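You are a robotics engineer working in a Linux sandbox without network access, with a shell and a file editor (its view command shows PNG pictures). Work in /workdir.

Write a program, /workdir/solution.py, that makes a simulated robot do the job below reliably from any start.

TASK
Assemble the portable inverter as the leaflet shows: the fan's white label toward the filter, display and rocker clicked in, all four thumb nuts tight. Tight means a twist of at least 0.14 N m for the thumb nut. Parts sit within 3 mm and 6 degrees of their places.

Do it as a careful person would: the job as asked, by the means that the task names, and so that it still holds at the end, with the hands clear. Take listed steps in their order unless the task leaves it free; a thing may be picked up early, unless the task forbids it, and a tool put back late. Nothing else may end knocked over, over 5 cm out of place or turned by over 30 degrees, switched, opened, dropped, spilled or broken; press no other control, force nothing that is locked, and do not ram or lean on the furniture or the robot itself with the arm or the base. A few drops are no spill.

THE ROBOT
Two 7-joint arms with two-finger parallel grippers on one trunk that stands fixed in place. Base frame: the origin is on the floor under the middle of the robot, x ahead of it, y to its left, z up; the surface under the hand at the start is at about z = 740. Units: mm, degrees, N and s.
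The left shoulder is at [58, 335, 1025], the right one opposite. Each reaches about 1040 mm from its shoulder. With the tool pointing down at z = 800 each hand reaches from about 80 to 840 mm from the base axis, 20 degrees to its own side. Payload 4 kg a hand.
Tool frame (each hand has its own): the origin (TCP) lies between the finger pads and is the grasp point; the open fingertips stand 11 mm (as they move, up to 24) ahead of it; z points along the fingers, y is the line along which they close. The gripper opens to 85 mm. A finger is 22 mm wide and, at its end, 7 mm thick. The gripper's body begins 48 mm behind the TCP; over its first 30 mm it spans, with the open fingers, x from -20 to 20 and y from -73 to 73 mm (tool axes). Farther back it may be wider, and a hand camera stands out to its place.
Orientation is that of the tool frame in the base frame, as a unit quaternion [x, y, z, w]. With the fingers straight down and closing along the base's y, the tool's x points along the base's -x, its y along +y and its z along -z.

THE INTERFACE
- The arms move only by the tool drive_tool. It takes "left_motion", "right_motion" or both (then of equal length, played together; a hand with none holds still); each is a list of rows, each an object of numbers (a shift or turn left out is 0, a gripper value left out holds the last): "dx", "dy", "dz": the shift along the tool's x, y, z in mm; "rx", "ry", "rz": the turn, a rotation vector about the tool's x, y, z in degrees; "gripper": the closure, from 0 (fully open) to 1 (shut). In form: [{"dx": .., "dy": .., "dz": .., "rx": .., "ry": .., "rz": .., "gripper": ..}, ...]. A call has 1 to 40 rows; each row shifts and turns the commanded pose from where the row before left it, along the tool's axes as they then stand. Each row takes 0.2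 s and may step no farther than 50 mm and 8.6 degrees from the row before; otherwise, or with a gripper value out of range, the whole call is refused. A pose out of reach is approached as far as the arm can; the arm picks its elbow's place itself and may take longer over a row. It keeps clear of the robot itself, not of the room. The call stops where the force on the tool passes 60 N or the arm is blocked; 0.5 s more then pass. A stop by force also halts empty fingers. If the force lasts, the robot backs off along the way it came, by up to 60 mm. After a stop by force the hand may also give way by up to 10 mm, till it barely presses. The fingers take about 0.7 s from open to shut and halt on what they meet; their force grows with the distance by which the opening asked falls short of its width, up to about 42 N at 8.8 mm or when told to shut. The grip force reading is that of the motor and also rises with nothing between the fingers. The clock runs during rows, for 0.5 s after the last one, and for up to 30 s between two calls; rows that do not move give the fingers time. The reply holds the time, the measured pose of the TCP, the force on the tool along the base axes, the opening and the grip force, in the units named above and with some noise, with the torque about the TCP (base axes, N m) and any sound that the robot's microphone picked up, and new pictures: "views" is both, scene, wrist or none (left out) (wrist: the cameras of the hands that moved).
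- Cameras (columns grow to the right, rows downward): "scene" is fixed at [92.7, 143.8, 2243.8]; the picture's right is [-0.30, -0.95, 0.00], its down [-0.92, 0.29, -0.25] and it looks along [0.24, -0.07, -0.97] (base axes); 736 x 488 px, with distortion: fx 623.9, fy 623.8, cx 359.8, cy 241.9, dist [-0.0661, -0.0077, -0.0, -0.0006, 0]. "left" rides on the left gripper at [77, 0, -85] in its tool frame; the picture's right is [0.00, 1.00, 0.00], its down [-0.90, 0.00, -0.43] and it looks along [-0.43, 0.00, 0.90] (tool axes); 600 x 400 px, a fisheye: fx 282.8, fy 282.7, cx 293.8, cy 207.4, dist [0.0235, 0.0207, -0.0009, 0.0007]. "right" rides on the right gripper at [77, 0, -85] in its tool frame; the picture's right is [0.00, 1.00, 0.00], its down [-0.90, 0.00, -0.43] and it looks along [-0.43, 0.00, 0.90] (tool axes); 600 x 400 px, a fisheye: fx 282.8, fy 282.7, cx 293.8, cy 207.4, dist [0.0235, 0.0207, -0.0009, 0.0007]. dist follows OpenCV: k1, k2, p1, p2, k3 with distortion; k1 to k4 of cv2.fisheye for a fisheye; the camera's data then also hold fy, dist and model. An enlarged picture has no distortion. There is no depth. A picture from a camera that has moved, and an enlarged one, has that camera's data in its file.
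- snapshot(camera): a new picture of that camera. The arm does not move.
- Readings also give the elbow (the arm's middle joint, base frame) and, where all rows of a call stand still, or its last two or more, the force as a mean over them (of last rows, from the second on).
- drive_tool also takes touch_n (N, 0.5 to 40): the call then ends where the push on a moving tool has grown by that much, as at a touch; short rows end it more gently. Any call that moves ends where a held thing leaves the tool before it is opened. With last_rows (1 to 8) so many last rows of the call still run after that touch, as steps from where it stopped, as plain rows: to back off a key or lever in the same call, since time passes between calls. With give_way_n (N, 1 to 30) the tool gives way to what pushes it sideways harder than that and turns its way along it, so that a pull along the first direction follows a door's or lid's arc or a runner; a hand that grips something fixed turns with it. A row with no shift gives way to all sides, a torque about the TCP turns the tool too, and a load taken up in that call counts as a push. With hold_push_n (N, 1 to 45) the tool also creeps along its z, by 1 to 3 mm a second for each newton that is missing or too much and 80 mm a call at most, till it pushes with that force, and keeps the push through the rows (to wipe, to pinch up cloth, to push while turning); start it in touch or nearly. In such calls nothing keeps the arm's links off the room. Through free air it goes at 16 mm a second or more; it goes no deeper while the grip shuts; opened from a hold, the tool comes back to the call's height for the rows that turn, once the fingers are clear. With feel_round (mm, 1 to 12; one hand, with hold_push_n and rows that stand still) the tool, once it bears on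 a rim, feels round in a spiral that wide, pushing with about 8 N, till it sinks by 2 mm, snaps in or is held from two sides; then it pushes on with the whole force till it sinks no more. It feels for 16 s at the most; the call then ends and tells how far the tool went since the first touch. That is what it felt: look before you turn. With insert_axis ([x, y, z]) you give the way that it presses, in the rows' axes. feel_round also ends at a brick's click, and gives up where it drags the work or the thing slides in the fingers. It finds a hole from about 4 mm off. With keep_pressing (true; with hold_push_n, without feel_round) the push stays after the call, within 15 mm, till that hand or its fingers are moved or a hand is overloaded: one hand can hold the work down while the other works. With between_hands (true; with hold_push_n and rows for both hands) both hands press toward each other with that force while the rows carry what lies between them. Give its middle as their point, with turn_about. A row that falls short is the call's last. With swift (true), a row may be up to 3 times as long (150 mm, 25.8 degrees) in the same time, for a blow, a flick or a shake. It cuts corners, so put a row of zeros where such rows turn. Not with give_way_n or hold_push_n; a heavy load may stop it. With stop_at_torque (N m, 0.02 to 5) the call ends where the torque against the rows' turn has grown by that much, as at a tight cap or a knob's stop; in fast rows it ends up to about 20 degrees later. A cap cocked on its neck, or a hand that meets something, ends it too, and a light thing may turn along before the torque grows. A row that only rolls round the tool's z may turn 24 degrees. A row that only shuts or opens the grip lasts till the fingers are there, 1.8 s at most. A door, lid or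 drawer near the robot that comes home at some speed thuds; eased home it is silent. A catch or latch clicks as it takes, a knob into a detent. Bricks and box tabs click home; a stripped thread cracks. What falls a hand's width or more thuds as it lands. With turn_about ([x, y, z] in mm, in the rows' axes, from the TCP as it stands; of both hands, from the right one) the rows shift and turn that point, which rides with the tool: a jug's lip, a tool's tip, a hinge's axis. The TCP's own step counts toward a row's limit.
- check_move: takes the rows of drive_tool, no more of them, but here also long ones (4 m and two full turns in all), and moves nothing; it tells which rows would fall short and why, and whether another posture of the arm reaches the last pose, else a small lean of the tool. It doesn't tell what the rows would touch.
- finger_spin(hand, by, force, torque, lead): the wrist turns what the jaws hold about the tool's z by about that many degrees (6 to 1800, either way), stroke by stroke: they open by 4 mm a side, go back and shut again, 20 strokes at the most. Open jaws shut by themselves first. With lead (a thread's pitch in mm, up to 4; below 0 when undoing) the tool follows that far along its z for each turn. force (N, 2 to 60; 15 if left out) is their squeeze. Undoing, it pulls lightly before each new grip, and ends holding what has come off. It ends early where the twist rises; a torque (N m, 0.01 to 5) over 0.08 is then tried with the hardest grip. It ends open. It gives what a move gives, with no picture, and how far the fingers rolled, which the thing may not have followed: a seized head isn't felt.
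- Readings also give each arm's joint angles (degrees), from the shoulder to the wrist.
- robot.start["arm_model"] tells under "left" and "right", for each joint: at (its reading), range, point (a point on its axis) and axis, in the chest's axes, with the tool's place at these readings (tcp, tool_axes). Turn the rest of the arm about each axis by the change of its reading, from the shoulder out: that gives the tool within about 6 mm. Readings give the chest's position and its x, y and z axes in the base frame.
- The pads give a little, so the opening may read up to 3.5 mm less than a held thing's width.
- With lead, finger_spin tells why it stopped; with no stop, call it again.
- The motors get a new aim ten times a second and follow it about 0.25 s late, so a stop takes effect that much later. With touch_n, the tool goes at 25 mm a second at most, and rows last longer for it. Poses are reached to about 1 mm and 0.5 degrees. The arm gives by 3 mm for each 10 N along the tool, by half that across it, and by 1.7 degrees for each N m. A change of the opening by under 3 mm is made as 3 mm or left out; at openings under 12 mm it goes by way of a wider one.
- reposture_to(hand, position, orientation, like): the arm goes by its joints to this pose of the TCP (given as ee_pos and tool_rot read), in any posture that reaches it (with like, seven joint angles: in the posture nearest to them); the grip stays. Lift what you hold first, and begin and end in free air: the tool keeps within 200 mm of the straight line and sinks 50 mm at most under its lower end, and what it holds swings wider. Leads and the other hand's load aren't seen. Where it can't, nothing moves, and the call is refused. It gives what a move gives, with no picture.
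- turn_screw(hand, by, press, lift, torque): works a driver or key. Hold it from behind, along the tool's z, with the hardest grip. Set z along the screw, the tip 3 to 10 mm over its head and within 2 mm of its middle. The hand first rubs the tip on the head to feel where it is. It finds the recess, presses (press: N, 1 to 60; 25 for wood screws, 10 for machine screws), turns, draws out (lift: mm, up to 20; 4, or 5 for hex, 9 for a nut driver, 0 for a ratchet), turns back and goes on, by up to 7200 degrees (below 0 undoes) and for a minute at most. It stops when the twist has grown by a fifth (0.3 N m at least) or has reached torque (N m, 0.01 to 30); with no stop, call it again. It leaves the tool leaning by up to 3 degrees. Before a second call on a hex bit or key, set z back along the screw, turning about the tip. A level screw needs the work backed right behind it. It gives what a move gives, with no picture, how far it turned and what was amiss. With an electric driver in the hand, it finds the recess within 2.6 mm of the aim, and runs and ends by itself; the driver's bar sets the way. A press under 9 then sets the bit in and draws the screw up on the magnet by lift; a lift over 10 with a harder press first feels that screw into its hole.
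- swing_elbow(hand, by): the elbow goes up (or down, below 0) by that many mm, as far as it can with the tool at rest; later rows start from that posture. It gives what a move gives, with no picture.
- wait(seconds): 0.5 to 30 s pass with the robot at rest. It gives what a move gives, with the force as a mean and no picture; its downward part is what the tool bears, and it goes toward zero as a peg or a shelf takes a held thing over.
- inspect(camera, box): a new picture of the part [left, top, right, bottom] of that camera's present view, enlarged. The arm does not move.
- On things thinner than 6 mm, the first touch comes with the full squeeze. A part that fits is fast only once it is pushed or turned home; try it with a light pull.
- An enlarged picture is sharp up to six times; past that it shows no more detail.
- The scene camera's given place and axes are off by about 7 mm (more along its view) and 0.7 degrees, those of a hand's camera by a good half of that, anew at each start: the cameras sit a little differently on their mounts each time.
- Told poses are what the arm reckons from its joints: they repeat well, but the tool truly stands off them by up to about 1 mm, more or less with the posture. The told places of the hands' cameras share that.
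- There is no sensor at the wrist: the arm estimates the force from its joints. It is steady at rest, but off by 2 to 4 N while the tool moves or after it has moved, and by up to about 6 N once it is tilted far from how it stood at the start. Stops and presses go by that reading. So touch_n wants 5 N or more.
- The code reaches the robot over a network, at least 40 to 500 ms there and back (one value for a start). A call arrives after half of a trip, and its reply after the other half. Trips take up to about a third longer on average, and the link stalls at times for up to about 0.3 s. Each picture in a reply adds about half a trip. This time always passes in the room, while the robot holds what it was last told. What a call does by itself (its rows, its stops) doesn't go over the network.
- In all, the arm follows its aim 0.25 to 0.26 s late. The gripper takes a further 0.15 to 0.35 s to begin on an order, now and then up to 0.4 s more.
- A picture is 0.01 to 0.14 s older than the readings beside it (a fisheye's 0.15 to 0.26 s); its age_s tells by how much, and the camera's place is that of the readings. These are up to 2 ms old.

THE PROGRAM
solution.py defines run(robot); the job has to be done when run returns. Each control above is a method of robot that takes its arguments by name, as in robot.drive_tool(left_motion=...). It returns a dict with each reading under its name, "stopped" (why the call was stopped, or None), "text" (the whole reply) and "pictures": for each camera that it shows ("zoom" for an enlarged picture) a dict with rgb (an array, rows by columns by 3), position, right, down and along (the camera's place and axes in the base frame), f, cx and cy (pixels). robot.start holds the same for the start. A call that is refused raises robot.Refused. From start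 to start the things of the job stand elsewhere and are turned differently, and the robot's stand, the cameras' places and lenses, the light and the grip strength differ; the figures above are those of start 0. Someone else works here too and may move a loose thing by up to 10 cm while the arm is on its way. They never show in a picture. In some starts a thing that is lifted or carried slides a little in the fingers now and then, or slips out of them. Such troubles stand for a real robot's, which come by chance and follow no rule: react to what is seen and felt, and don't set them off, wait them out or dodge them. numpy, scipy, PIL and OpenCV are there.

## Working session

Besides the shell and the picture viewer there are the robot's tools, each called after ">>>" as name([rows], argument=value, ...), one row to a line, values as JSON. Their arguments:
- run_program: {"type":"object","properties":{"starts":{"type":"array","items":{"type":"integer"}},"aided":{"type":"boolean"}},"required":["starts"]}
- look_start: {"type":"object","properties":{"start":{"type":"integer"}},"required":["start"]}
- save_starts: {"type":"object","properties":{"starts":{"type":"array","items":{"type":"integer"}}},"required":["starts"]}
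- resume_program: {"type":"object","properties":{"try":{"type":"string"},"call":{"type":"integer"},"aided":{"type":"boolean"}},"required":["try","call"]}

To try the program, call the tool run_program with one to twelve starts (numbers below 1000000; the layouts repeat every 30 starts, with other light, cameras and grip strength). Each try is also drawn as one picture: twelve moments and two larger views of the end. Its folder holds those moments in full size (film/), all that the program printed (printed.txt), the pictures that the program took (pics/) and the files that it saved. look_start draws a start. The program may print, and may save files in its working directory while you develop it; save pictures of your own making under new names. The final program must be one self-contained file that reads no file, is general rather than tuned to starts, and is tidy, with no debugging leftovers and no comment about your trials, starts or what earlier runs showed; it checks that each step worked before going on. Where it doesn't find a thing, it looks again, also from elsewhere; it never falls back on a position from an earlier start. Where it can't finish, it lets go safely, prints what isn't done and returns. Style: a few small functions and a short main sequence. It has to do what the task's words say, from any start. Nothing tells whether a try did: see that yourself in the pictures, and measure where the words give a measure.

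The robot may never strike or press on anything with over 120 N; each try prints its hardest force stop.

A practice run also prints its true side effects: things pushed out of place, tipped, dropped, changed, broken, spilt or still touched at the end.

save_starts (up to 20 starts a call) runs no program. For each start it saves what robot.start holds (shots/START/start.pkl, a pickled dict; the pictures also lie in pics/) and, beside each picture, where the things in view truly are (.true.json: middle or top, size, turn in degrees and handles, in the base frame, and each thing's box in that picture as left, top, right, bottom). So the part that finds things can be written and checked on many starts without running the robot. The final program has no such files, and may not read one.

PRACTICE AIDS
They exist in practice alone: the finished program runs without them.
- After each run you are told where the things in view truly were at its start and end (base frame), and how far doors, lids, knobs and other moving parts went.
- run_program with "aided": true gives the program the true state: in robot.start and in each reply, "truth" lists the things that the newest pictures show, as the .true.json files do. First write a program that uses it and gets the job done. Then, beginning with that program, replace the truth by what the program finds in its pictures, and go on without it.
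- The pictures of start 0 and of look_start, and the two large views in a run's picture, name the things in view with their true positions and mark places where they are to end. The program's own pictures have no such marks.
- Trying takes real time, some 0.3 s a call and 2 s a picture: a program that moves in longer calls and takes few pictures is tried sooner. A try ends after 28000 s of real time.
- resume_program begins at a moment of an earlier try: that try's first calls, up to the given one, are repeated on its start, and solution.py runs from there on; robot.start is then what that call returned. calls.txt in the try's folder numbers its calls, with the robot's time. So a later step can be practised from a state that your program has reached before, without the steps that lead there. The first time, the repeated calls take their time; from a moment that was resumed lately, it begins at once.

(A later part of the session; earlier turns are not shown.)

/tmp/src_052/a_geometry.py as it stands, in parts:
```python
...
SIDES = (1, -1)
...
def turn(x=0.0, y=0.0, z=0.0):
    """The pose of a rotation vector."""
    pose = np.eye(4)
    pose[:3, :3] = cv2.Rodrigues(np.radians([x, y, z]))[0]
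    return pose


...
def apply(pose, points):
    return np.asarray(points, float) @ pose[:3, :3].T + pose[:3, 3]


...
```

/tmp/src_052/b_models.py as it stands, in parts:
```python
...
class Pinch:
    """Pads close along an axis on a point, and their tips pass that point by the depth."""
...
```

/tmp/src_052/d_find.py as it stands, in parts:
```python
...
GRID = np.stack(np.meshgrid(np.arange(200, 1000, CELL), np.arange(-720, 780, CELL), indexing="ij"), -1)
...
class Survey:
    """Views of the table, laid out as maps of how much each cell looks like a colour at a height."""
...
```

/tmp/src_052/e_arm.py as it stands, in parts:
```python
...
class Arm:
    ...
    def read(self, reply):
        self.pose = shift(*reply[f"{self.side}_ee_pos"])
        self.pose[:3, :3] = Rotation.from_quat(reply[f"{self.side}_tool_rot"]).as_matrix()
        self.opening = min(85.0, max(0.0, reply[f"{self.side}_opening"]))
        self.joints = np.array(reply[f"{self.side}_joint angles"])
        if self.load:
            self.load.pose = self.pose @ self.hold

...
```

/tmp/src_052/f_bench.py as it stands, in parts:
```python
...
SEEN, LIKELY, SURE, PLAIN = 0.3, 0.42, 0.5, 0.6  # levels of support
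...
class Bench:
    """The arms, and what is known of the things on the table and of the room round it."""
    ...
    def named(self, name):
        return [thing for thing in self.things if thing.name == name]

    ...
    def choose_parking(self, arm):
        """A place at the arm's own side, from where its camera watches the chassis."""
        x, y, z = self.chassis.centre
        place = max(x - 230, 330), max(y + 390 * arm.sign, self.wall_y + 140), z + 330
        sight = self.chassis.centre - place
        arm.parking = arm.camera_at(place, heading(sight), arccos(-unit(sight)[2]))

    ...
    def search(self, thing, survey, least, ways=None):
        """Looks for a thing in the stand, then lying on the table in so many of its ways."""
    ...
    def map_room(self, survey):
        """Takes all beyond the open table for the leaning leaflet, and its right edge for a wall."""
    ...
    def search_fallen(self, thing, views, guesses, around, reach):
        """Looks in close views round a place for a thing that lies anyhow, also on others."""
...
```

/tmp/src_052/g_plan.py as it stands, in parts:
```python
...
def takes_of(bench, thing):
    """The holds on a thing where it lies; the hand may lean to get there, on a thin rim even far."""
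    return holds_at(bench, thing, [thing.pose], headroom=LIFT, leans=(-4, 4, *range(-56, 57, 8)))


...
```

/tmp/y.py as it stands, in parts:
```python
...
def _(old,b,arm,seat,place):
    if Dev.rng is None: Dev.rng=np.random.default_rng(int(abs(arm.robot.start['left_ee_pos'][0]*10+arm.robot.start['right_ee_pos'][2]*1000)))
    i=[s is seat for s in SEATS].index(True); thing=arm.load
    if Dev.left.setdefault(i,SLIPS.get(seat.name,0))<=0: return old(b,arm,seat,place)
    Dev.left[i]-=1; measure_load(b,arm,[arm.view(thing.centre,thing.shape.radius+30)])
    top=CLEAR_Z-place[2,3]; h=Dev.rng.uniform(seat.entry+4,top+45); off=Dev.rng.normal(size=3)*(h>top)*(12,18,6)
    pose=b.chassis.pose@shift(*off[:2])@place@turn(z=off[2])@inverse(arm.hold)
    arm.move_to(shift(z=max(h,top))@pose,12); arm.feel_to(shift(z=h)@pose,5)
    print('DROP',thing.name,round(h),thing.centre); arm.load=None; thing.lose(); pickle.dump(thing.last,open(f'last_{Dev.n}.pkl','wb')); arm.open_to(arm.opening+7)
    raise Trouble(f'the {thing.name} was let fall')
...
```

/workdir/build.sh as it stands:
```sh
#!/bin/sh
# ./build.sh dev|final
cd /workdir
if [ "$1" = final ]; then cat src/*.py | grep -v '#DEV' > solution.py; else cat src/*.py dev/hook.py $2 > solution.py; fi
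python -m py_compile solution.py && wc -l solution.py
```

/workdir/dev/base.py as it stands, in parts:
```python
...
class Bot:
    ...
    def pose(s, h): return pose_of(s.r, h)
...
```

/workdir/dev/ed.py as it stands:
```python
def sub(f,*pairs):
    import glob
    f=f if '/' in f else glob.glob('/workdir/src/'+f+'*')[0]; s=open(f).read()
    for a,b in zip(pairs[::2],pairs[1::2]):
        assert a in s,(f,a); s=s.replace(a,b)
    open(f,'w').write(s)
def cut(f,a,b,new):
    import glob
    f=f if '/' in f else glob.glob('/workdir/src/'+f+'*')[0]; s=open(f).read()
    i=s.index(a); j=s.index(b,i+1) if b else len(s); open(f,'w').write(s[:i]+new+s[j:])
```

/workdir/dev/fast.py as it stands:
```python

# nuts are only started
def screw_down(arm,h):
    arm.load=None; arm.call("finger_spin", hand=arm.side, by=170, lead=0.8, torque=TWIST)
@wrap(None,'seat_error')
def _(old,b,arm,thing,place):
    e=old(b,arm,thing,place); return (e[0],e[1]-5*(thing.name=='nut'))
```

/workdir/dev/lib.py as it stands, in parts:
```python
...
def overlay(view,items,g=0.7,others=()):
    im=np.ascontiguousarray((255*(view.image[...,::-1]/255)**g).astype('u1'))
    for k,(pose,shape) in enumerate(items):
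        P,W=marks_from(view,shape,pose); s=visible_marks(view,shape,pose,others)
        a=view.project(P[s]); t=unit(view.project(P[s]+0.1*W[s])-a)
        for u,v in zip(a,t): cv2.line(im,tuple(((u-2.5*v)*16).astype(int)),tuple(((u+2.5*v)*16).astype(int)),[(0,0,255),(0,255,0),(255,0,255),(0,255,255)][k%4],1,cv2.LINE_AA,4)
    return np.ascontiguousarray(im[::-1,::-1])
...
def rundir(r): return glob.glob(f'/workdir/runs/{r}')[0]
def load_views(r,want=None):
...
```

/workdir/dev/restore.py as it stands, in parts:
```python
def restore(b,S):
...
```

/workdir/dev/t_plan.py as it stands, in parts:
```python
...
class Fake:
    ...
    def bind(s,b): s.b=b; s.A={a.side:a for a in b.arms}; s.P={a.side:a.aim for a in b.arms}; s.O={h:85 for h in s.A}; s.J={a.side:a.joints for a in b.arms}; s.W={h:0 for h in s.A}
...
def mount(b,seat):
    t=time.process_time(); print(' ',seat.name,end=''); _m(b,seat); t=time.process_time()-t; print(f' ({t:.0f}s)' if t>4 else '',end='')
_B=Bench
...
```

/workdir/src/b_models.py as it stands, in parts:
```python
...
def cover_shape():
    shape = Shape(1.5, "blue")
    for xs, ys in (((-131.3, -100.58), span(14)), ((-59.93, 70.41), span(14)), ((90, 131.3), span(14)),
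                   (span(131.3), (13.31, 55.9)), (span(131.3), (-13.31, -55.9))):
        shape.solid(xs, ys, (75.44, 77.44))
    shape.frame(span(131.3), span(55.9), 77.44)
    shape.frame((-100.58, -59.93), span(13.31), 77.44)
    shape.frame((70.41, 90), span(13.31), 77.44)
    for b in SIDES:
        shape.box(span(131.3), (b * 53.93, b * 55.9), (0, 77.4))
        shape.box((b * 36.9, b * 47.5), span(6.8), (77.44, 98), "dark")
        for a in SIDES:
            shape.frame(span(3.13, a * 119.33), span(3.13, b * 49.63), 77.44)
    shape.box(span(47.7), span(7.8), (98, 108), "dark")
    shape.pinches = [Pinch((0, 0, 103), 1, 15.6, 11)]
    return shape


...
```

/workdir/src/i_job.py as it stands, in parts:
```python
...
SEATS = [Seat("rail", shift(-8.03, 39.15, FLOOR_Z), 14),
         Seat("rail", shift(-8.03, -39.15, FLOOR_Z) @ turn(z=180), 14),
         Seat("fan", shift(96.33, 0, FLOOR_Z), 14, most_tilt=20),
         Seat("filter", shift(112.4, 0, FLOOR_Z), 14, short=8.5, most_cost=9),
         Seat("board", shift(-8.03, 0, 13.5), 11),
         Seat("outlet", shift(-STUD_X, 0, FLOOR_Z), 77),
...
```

```bash
cd /workdir; for d in runs/053*; do echo $d; sed -n '/== STEP 4/,$p' $d/log.txt | grep -E '^DROP|^HUNTED|^Trouble|^TAKE cover|^GOT|Error|^Not' | grep -v 'let fall' | cut -c1-100 | head -30; done | head -150
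```

```text
runs/053_start393
DROP board 117 [515.58 -66.47 894.3 ]
HUNTED board (array([522., -52., 779.]), array([ 0.  , -0.24,  0.97]))
GOT free board
DROP outlet 130 [509.01  45.26 914.32]
HUNTED outlet (array([487.,  48., 769.]), array([-0.73,  0.68,  0.  ]))
GOT free outlet
DROP louvre 97 [ 573.64 -177.55  880.83]
HUNTED louvre (array([ 650., -273.,  744.]), array([-0.95, -0.  ,  0.31]))
TAKE cover left w=15.6 tilt=0 cost=0.0 lean=0 grip=[  0.     0.   116.26 180.     0.    -0.  ]
DROP cover 101 [513.52 -87.69 902.06]
HUNTED cover (array([ 499., -115.,  825.]), array([0.06, 0.62, 0.78]))
TAKE cover left w=15.6 tilt=39 cost=6.6 lean=0 grip=[  0.     0.   116.26 180.     0.    -0.  ]
GOT free cover
Not done: cover, display, rocker, nut, nut, nut, nut
runs/053_start396
DROP board 84 [514.92  53.35 861.51]
HUNTED board (array([514.,  53., 782.]), array([ 0.  , -0.12,  0.99]))
GOT free board
Trouble: the right arm falls short
DROP louvre 115 [507.87 -71.89 898.36]
HUNTED louvre (array([555., -86., 777.]), array([-0.03, -0.  , -1.  ]))
GOT free louvre
TAKE cover left w=15.6 tilt=0 cost=0.0 lean=0 grip=[  0.     0.   116.26 180.     0.    -0.  ]
Trouble: the cover is not where it should be
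HUNTED cover (array([614., 455., 794.]), array([0., 0., 1.]))
TAKE cover left w=15.6 tilt=0 cost=0.0 lean=0 grip=[  0.     0.   116.26 180.     0.    -0.  ]
DROP cover 123 [509.1   40.2  923.68]
HUNTED cover (array([504.,  43., 866.]), array([0.04, 0.11, 0.99]))
HUNTED rocker (array([649.,  30., 751.]), array([0., 0., 1.]))
TAKE cover left w=15.6 tilt=7 cost=0.3 lean=0 grip=[ -0.     0.   116.26   0.   180.     0.  ]
GOT free cover
Not done: cover, display, rocker, nut, nut, nut, nut
runs/053_start400
DROP board 96 [569.19 -36.17 873.52]
HUNTED board (array([570.,  -6., 788.]), array([ 0., -0.,  1.]))
GOT free board
DROP outlet 111 [591.19 115.46 894.66]
HUNTED outlet (array([590., 145., 748.]), array([-1.  , -0.01, -0.01]))
TAKE cover left w=15.6 tilt=0 cost=0.0 lean=0 grip=[ -0.     0.   116.26   0.   180.     0.  ]
DROP louvre 96 [ 550.13 -140.55  879.78]
HUNTED louvre (array([ 546., -141.,  848.]), array([-0.01,  0.13,  0.99]))
GOT free louvre
TAKE cover right w=15.6 tilt=0 cost=0.0 lean=0 grip=[  0.     0.   116.26 180.     0.    -0.  ]
DROP cover 131 [598.38 -27.26 931.06]
HUNTED cover (array([714., -55., 791.]), array([-0.  , -0.55, -0.84]))
Trouble: no hand gets at the cover
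HUNTED cover (array([714., -56., 792.]), array([-0.  , -0.55, -0.83]))
Trouble: no hand gets at the cover
HUNTED cover (array([714., -56., 792.]), array([-0.  , -0.55, -0.83]))
Trouble: no hand gets at the cover
HUNTED cover (array([714., -56., 792.]), array([-0.  , -0.56, -0.83]))
Trouble: no hand gets at the cover
HUNTED cover (array([714., -56., 792.]), array([-0.  , -0.55, -0.83]))
Trouble: no hand gets at the cover
HUNTED cover (array([714., -56., 792.]), array([-0.  , -0.55, -0.83]))
Trouble: no hand gets at the cover
Not done: cover, display, rocker, nut, nut, nut, nut
runs/053_start405
DROP board 39 [490.52  84.81 816.34]
HUNTED board (array([491.,  84., 777.]), array([ 0., -0.,  1.]))
GOT free board
DROP outlet 96 [487.88 192.04 879.07]
HUNTED outlet (array([488., 192., 783.]), array([-0., -0.,  1.]))
GOT free outlet
DROP louvre 100 [494.5  -51.91 883.57]
HUNTED louvre (array([ 487., -107.,  745.]), array([-0.95, -0.02,  0.31]))
HUNTED nut (array([ 442., -105.,  746.]), array([0., 0., 1.]))
TAKE cover left w=15.6 tilt=0 cost=0.0 lean=0 grip=[ -0.     0.   116.26   0.   180.     0.  ]
DROP cover 96 [491.8   76.72 896.58]
HUNTED cover (array([492.,  75., 800.]), array([0., 0., 1.]))
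TAKE cover left w=15.6 tilt=0 cost=0.0 lean=0 grip=[ -0.     0.   116.26   0.   180.     0.  ]
GOT free cover
Not done: cover, display, rocker, nut, nut, nut, nut
runs/053_start409
DROP board 127 [615.7  -20.52 904.26]
HUNTED board (array([617., -11., 787.]), array([ 0.01, -0.03,  1.  ]))
GOT free board
DROP outlet 102 [638.19  83.24 885.26]
HUNTED outlet (array([640., 117., 749.]), array([ 1.  ,  0.  , -0.04]))
TAKE cover left w=15.6 tilt=0 cost=0.0 lean=0 grip=[ -0.     0.   116.26   0.   180.     0.  ]
Trouble: no hand gets at the outlet
HUNTED outlet (array([640., 117., 748.]), array([ 1.  , -0.  , -0.01]))
Trouble: the outlet is not where it should be
GOT free outlet
DROP louvre 85 [ 564.07 -198.34  867.98]
HUNTED louvre (array([ 555., -231.,  754.]), array([ 1.  , -0.01,  0.08]))
GOT free louvre
TAKE cover left w=15.6 tilt=0 cost=0.0 lean=0 grip=[  0.     0.   116.26 180.     0.    -0.  ]
DROP cover 83 [598.12 -74.55 884.73]
HUNTED cover (array([597., -75., 801.]), array([ 0., -0.,  1.]))
TAKE cover right w=15.6 tilt=0 cost=0.0 lean=0 grip=[  0.     0.   116.26 180.     0.    -0.  ]
GOT free cover
Not done: cover, display, rocker, nut, nut, nut, nut
runs/053_start414
DROP board 86 [517.45 107.59 862.96]
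HUNTED board (array([518., 107., 778.]), array([0., 0., 1.]))
GOT free board
DROP outlet 105 [522.93 228.32 889.23]
HUNTED outlet (array([533., 225., 784.]), array([-0.08, -0.  ,  1.  ]))
GOT free outlet
DROP louvre 124 [490.   -29.86 908.1 ]
HUNTED louvre (array([ 412., -137.,  751.]), array([-1.  , -0.02, -0.  ]))
HUNTED display (array([410., -99., 750.]), array([0., 0., 1.]))
TAKE cover left w=15.6 tilt=0 cost=0.0 lean=0 grip=[  0.     0.   116.26 180.     0.    -0.  ]
DROP cover 112 [528.84  82.49 912.42]
HUNTED cover None
    if p is None and thing.last is not None: raise RuntimeError('not found')
RuntimeError: not found
```

View /workdir/runs/053_start400/film.png

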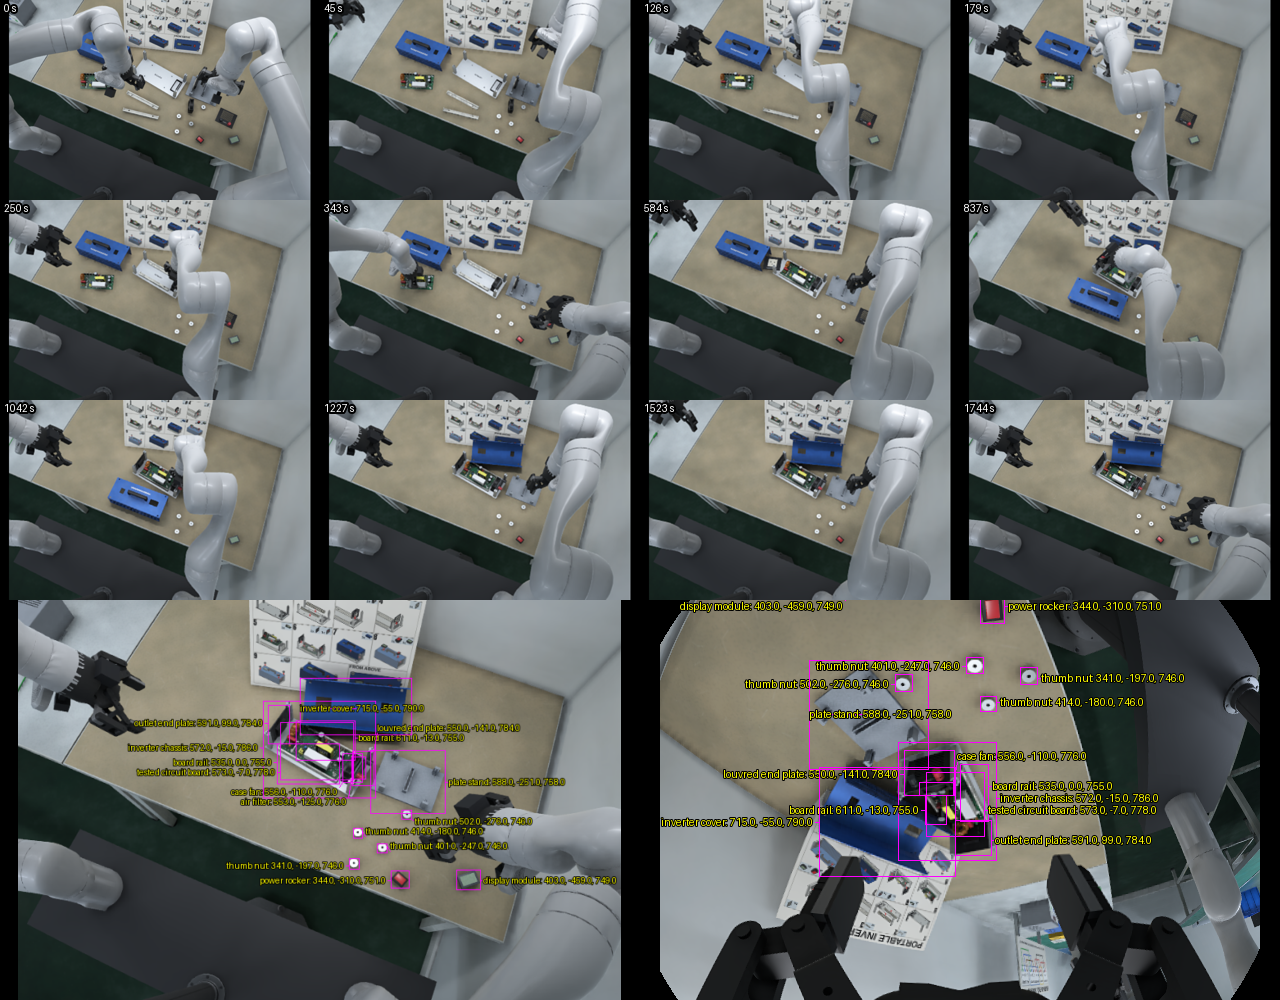

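View /workdir/runs/053_start414/film.png

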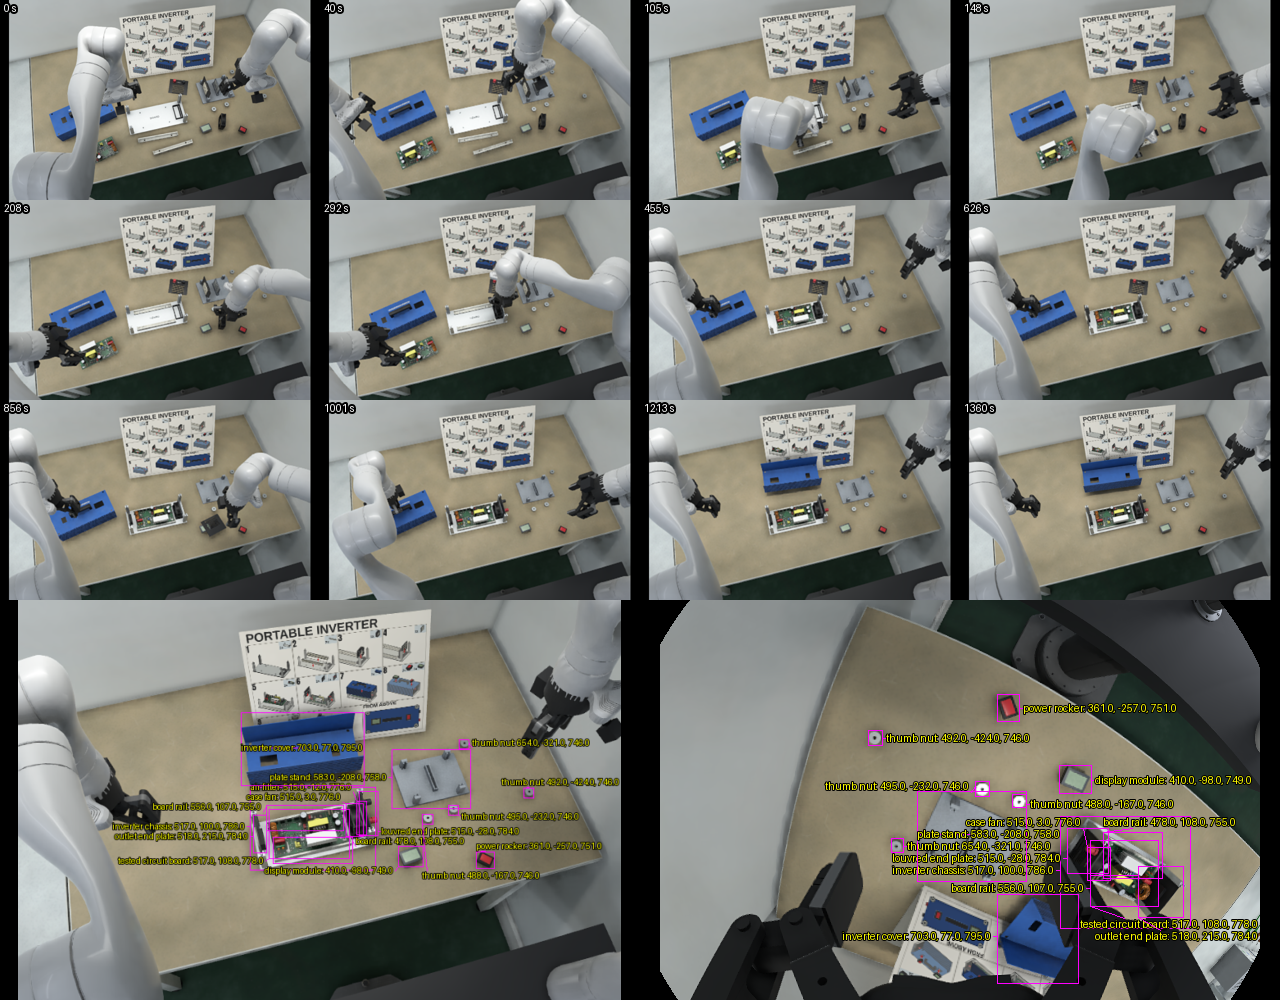

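```bash
cd /workdir && ls dev; cat dev/restore.py; ls runs/053_start400/*.pkl runs/053_start414/*.pkl | xargs -n1 basename | tr '\n' ' '; sed -n '/^DROP cover/,$p' runs/053_start414/log.txt | grep -E 'HUNT|CLOSE|check cover' | awk '{print}' | cut -c1-80 | uniq | awk 'NR<14 || /HUNT|CLOSE/'; grep -n "class Shape" -A75 src/a_geometry.py
```

```text
ba.py
base.py
dims_chassis.txt
dims_parts.txt
drop.py
dsum.sh
e1.py
ed.py
fanlook.py
fast.py
hook.py
kin.py
lg.sh
lib.py
lowfits.py
lows.py
m_chassis.py
m_finger.py
m_parts.py
meas.py
mem.py
mkres.sh
mont.py
mount3.pkl
ov.py
pick.py
plan.sh
reach.py
res_slip.py
restore.py
resume.py
shots.py
slides.py
slip.py
slipin.py
states
sum.py
t_fallen.py
t_found.py
t_lean.py
t_odd.py
t_parts.py
t_plan.py
t_rail.py
t_refit.py
t_survey.py
t_survey2.py
t_takes.py
t_twin.py
toss.py
def restore(b,S):
    keep=[]
    for name,pose in S['things']:
        t=next(t for t in b.things if t.name==name and t not in keep); t.pose=pose; keep.append(t)
    gone=[t for t in b.things if t not in keep]
    for seat in SEATS[:len(gone)]:
        t=next(t for t in gone if t.name==seat.name and t in b.things); b.build_in(t,seat.pose)
    b.open_table=S['bare'].copy(); b.inland=S.get('inland',S['bare']).copy(); b.map_room(type('S',(),dict(bare=np.zeros(GRID.shape[:2]))))
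    for a,d in zip(b.arms,S['arms']): a.__dict__.update(d); a.pose=a.aim
    b.first_place=b.chassis.pose
    return len(gone)
fetch_121.pkl fetch_158.pkl fetch_213.pkl fetch_276.pkl fetch_317.pkl fetch_378.pkl fetch_42.pkl fetch_455.pkl fetch_535.pkl fetch_577.pkl fetch_638.pkl fetch_678.pkl fetch_716.pkl fetch_756.pkl fetch_79.pkl fetch_796.pkl fetch_834.pkl fits.pkl hunt_260.pkl hunt_362.pkl hunt_519.pkl hunt_622.pkl hunt_662.pkl hunt_700.pkl hunt_740.pkl hunt_780.pkl hunt_818.pkl last_235.pkl last_337.pkl last_496.pkl last_597.pkl state_121.pkl state_158.pkl state_213.pkl state_276.pkl state_317.pkl state_378.pkl state_42.pkl state_455.pkl state_535.pkl state_577.pkl state_638.pkl state_678.pkl state_716.pkl state_756.pkl state_79.pkl state_796.pkl state_834.pkl views.pkl fetch_124.pkl fetch_163.pkl fetch_213.pkl fetch_276.pkl fetch_326.pkl fetch_387.pkl fetch_40.pkl fetch_429.pkl fetch_527.pkl fetch_584.pkl fetch_77.pkl fits.pkl hunt_260.pkl hunt_371.pkl hunt_495.pkl hunt_511.pkl hunt_631.pkl last_235.pkl last_346.pkl last_472.pkl last_606.pkl state_124.pkl state_163.pkl state_213.pkl state_276.pkl state_326.pkl state_387.pkl state_40.pkl state_429.pkl state_527.pkl state_584.pkl state_77.pkl views.pkl HUNT cover 631
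   check cover [706.  76. 794.] 0.10
   check cover [717.  69. 794.] 0.07
   check cover [699.  66. 794.] 0.08
   check cover [723.  82. 794.] 0.07
   check cover [689. 100. 794.] 0.08
CLOSE left [683.  63. 746.] 631
   check cover [697.  75. 794.] 0.08
   check cover [694.  78. 794.] 0.08
   check cover [690.  39. 794.] 0.06
   check cover [644.  55. 794.] 0.06
   check cover [710. 129. 794.] 0.06
   check cover [681.  63. 794.] 0.03
CLOSE left [528.84  82.49 780.  ] 647
CLOSE left [683.  66. 746.] 663
CLOSE left [528.84  82.49 780.  ] 679
HUNTED cover None
74:class Shape:
75-    """A thing in its own frame: coloured boxes, the lines that a camera sees, and where to grip it."""
76-
77-    def __init__(self, spacing=3.0, colour=""):
78-        self.spacing, self.colour = spacing, colour
79-        self.boxes, self.colours = np.zeros((0, 2, 3)), []
80-        self.marks = np.zeros((0, 10))  # point, direction, normal of a flat figure, radius of a rod
81-        self.pinches = []
82-        self.symmetries = [np.eye(4)]
83-        self.rests = [np.eye(4)]  # the ways it can lie on the table
84-        self.rocks = False  # whether it tends to lie askew
85-        self.twins = []  # turns after which it looks nearly the same
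86-        self.round = False  # about its z
87-
88-    def line(self, start, end, radius=0.0, normal=(0, 0, 0)):
89-        start, end = np.array(start, float), np.array(end, float)
90-        count = max(1, round(2.2 * np.sqrt(np.linalg.norm(end - start) / self.spacing)))
91-        marks = [[*(start + (end - start) * (i + 0.8) / (count + 0.6)), *unit(end - start), *normal, radius]
92-                 for i in range(count)]
93-        self.marks = np.vstack([self.marks, marks])
94-
95-    def outline(self, corners):
96-        for start, end in zip(corners, corners[1:] + corners[:1]):
97-            self.line(start, end)
98-
99-    def frame(self, xs, ys, zs):
100-        """The edges of a box, or of a rectangle or line where ranges are single numbers."""
101-        corners = list(itertools.product(*map(np.atleast_1d, (xs, ys, zs))))
102-        normal = (np.ptp(corners, 0) == 0) * (len(corners) == 4)
103-        for start, end in itertools.combinations(corners, 2):
104-            if np.count_nonzero(np.subtract(start, end)) == 1:
105-                self.line(start, end, normal=normal)
106-
107-    def ring(self, centre, radius, axis=2):
108-        u, v = np.delete(np.eye(3), axis, 0)
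109-        angles = np.linspace(0, 2 * np.pi, round(10 * np.sqrt(radius / self.spacing)), endpoint=False)
110-        marks = [[*(centre + radius * (c * u + s * v)), *(c * v - s * u), *np.eye(3)[axis], 0]
111-                 for c, s in zip(np.cos(angles), np.sin(angles))]
112-        self.marks = np.vstack([self.marks, marks])
113-
114-    def solid(self, xs, ys, zs, colour=None):
115-        self.boxes = np.vstack([self.boxes, [np.sort([xs, ys, zs]).T]])
116-        self.colours = self.colours + [self.colour if colour is None else colour]
117-        self.corners = np.array([corner for box in self.boxes for corner in itertools.product(*box.T)])
118-        self.middle = (self.corners.min(0) + self.corners.max(0)) / 2
119-        self.radius = np.linalg.norm(self.corners - self.middle, axis=1).max()
120-
121-    def box(self, xs, ys, zs, colour=None):
122-        self.solid(xs, ys, zs, colour)
123-        self.frame(xs, ys, zs)
124-
125-    def rod(self, start, end, radius, colour=None):
126-        self.line(start, end, radius)
127-        self.line(start, end, -radius)
128-        pad = 0.8 * radius * np.equal(start, end)
129-        self.solid(*zip(np.minimum(start, end) - pad, np.maximum(start, end) + pad), colour)
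130-
131-    def joined(self, other, pose):
132-        """A copy that also has the other shape's boxes, at a pose square to its axes."""
133-        whole = copy.copy(self)
134-        for box, colour in zip(other.boxes, other.colours):
135-            whole.solid(*apply(pose, box).T, colour)
136-        return whole
137-
138-    def distinct(self, poses):
139-        """Those of the poses that are turned unlike all before them."""
140-        kept = []
141-        for pose in poses:
142-            if all(apart(pose @ same, other)[1] > 20 for other in kept for same in self.symmetries):
143-                kept.append(pose)
144-        return kept
145-
146-    def alike(self, pose):
147-        """The poses in which it fills much the same room as in this one."""
148-        size = np.ptp(self.corners, 0)
149-        ways = [turn(*way.as_rotvec(degrees=True)) for way in Rotation.create_group("O")
```

```bash
cd /workdir && export OMP_NUM_THREADS=1 OPENBLAS_NUM_THREADS=1 && cat > /tmp/e.py <<'EOF'
import sys; sys.path.insert(0,'dev')
from ed import *
sub('b','''    shape.pinches = [Pinch((0, 0, 103), 1, 15.6, 11)]
''','''    shape.pinches = [Pinch((0, 0, 103), 1, 15.6, 11)] + [Pinch((0, b * 54.92, 22), 1, 2, 12, 10) for b in SIDES]
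    shape.rests += [turn(x=angle) for angle in (147, -147, 90, -90)]
''')
EOF
python /tmp/e.py; cat > /tmp/t.py <<'EOF'
exec(open('/workdir/dev/lib.py').read())
r='053_start414'
b=Bench(FakeRobot); restore(b,pickle.load(open(rundir(r)+'/hunt_631.pkl','rb')))
V=load_views(r,lambda m:606<m['n']<=647); t=b.named('cover')[0]; t.last=pickle.load(open(rundir(r)+'/last_606.pkl','rb'))
wide=[v for n,v in V.items() if n<=631]; t0=time.time()
g=b.search(t,Survey(wide),SEEN); print(len(wide),g.support,None if g.pose is None else (apply(g.pose,t.shape.middle),g.pose[2,:3]),time.time()-t0)
close=[v for n,v in V.items() if n>631][1::2]
f=b.search_fallen(t,close,[g.pose],np.array([683,63,746.]),t.shape.radius/2+35); print(f.support,apply(f.pose,t.shape.middle),f.pose[2,:3],time.time()-t0)
cv2.imwrite('/tmp/a.png',np.hstack([cv2.resize(overlay(v,[(f.pose,t.shape)]),(500,500)) for v in close]))
pickle.dump(f.pose,open('/tmp/c414.pkl','wb'))
EOF
python /tmp/t.py; cat > /tmp/t2.py <<'EOF'
import sys; sys.argv=['x','none']
exec(open('/workdir/dev/t_plan.py').read())
for f,p in (('053_start400/state_638',None),('053_start414/hunt_631','/tmp/c414.pkl')):
    R=Fake(); b=_B(R); restore(b,pickle.load(open(f'runs/{f}.pkl','rb'))); R.bind(b)
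    for a in b.arms: b.choose_parking(a)
    t=b.named('cover')[0]
    if p: t.pose=pickle.load(open(p,'rb')); b.map_room(type('S',(),dict(bare=np.zeros(GRID.shape[:2]))))
    print(f,len(takes_of(b,t)),t.pose[:3,2])
    try: mount(b,SEATS[7]); print('ok')
    except Trouble as e: print('FAIL',e)
EOF
python /tmp/t2.py
```

```text
6 0.7002543891789672 (array([701.9 ,  76.66, 798.48]), array([ 0.01,  0.09, -1.  ])) 6.5194172859191895
0.7416517769989789 [702.69  76.78 796.99] [ 0.   -0.09 -1.  ] 12.6714448928833
053_start400/state_638 20 [ 0.53  0.15 -0.84]
  cover [r w2 t36 e74 [l w16 t47 e95 > t93 e113 j3 air] > t30 e77 j102] (5s)ok
053_start414/hunt_631 33 [ 0.08 -0.01 -1.  ]
  cover [l w2 t16 e56 [r w16 t63 e102 > t77 e102 j119 air] > t30 e87 j88]ok
```

```bash
cd /workdir && sed -e 's/^SLIPS=.*/SLIPS=dict(cover=1); SEATS.insert(0,SEATS.pop(7)); Dev.limit=800/' -e 's/^LAST=.*/LAST=1/' -e 's/h=Dev.rng.uniform(seat.entry+4,top+45); off=Dev.rng.normal(size=3)\*(h>top)\*(12,18,6)/h=Dev.rng.uniform(top,top+35); off=Dev.rng.normal(size=3)*(6,0,3)+(0,Dev.rng.choice([-1,1])*Dev.rng.uniform(15,90),0)/' dev/slip.py > dev/slipcover.py; cat dev/fast.py dev/slipcover.py > /tmp/y.py; ./build.sh dev /tmp/y.py
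```

```text
2402 solution.py
```

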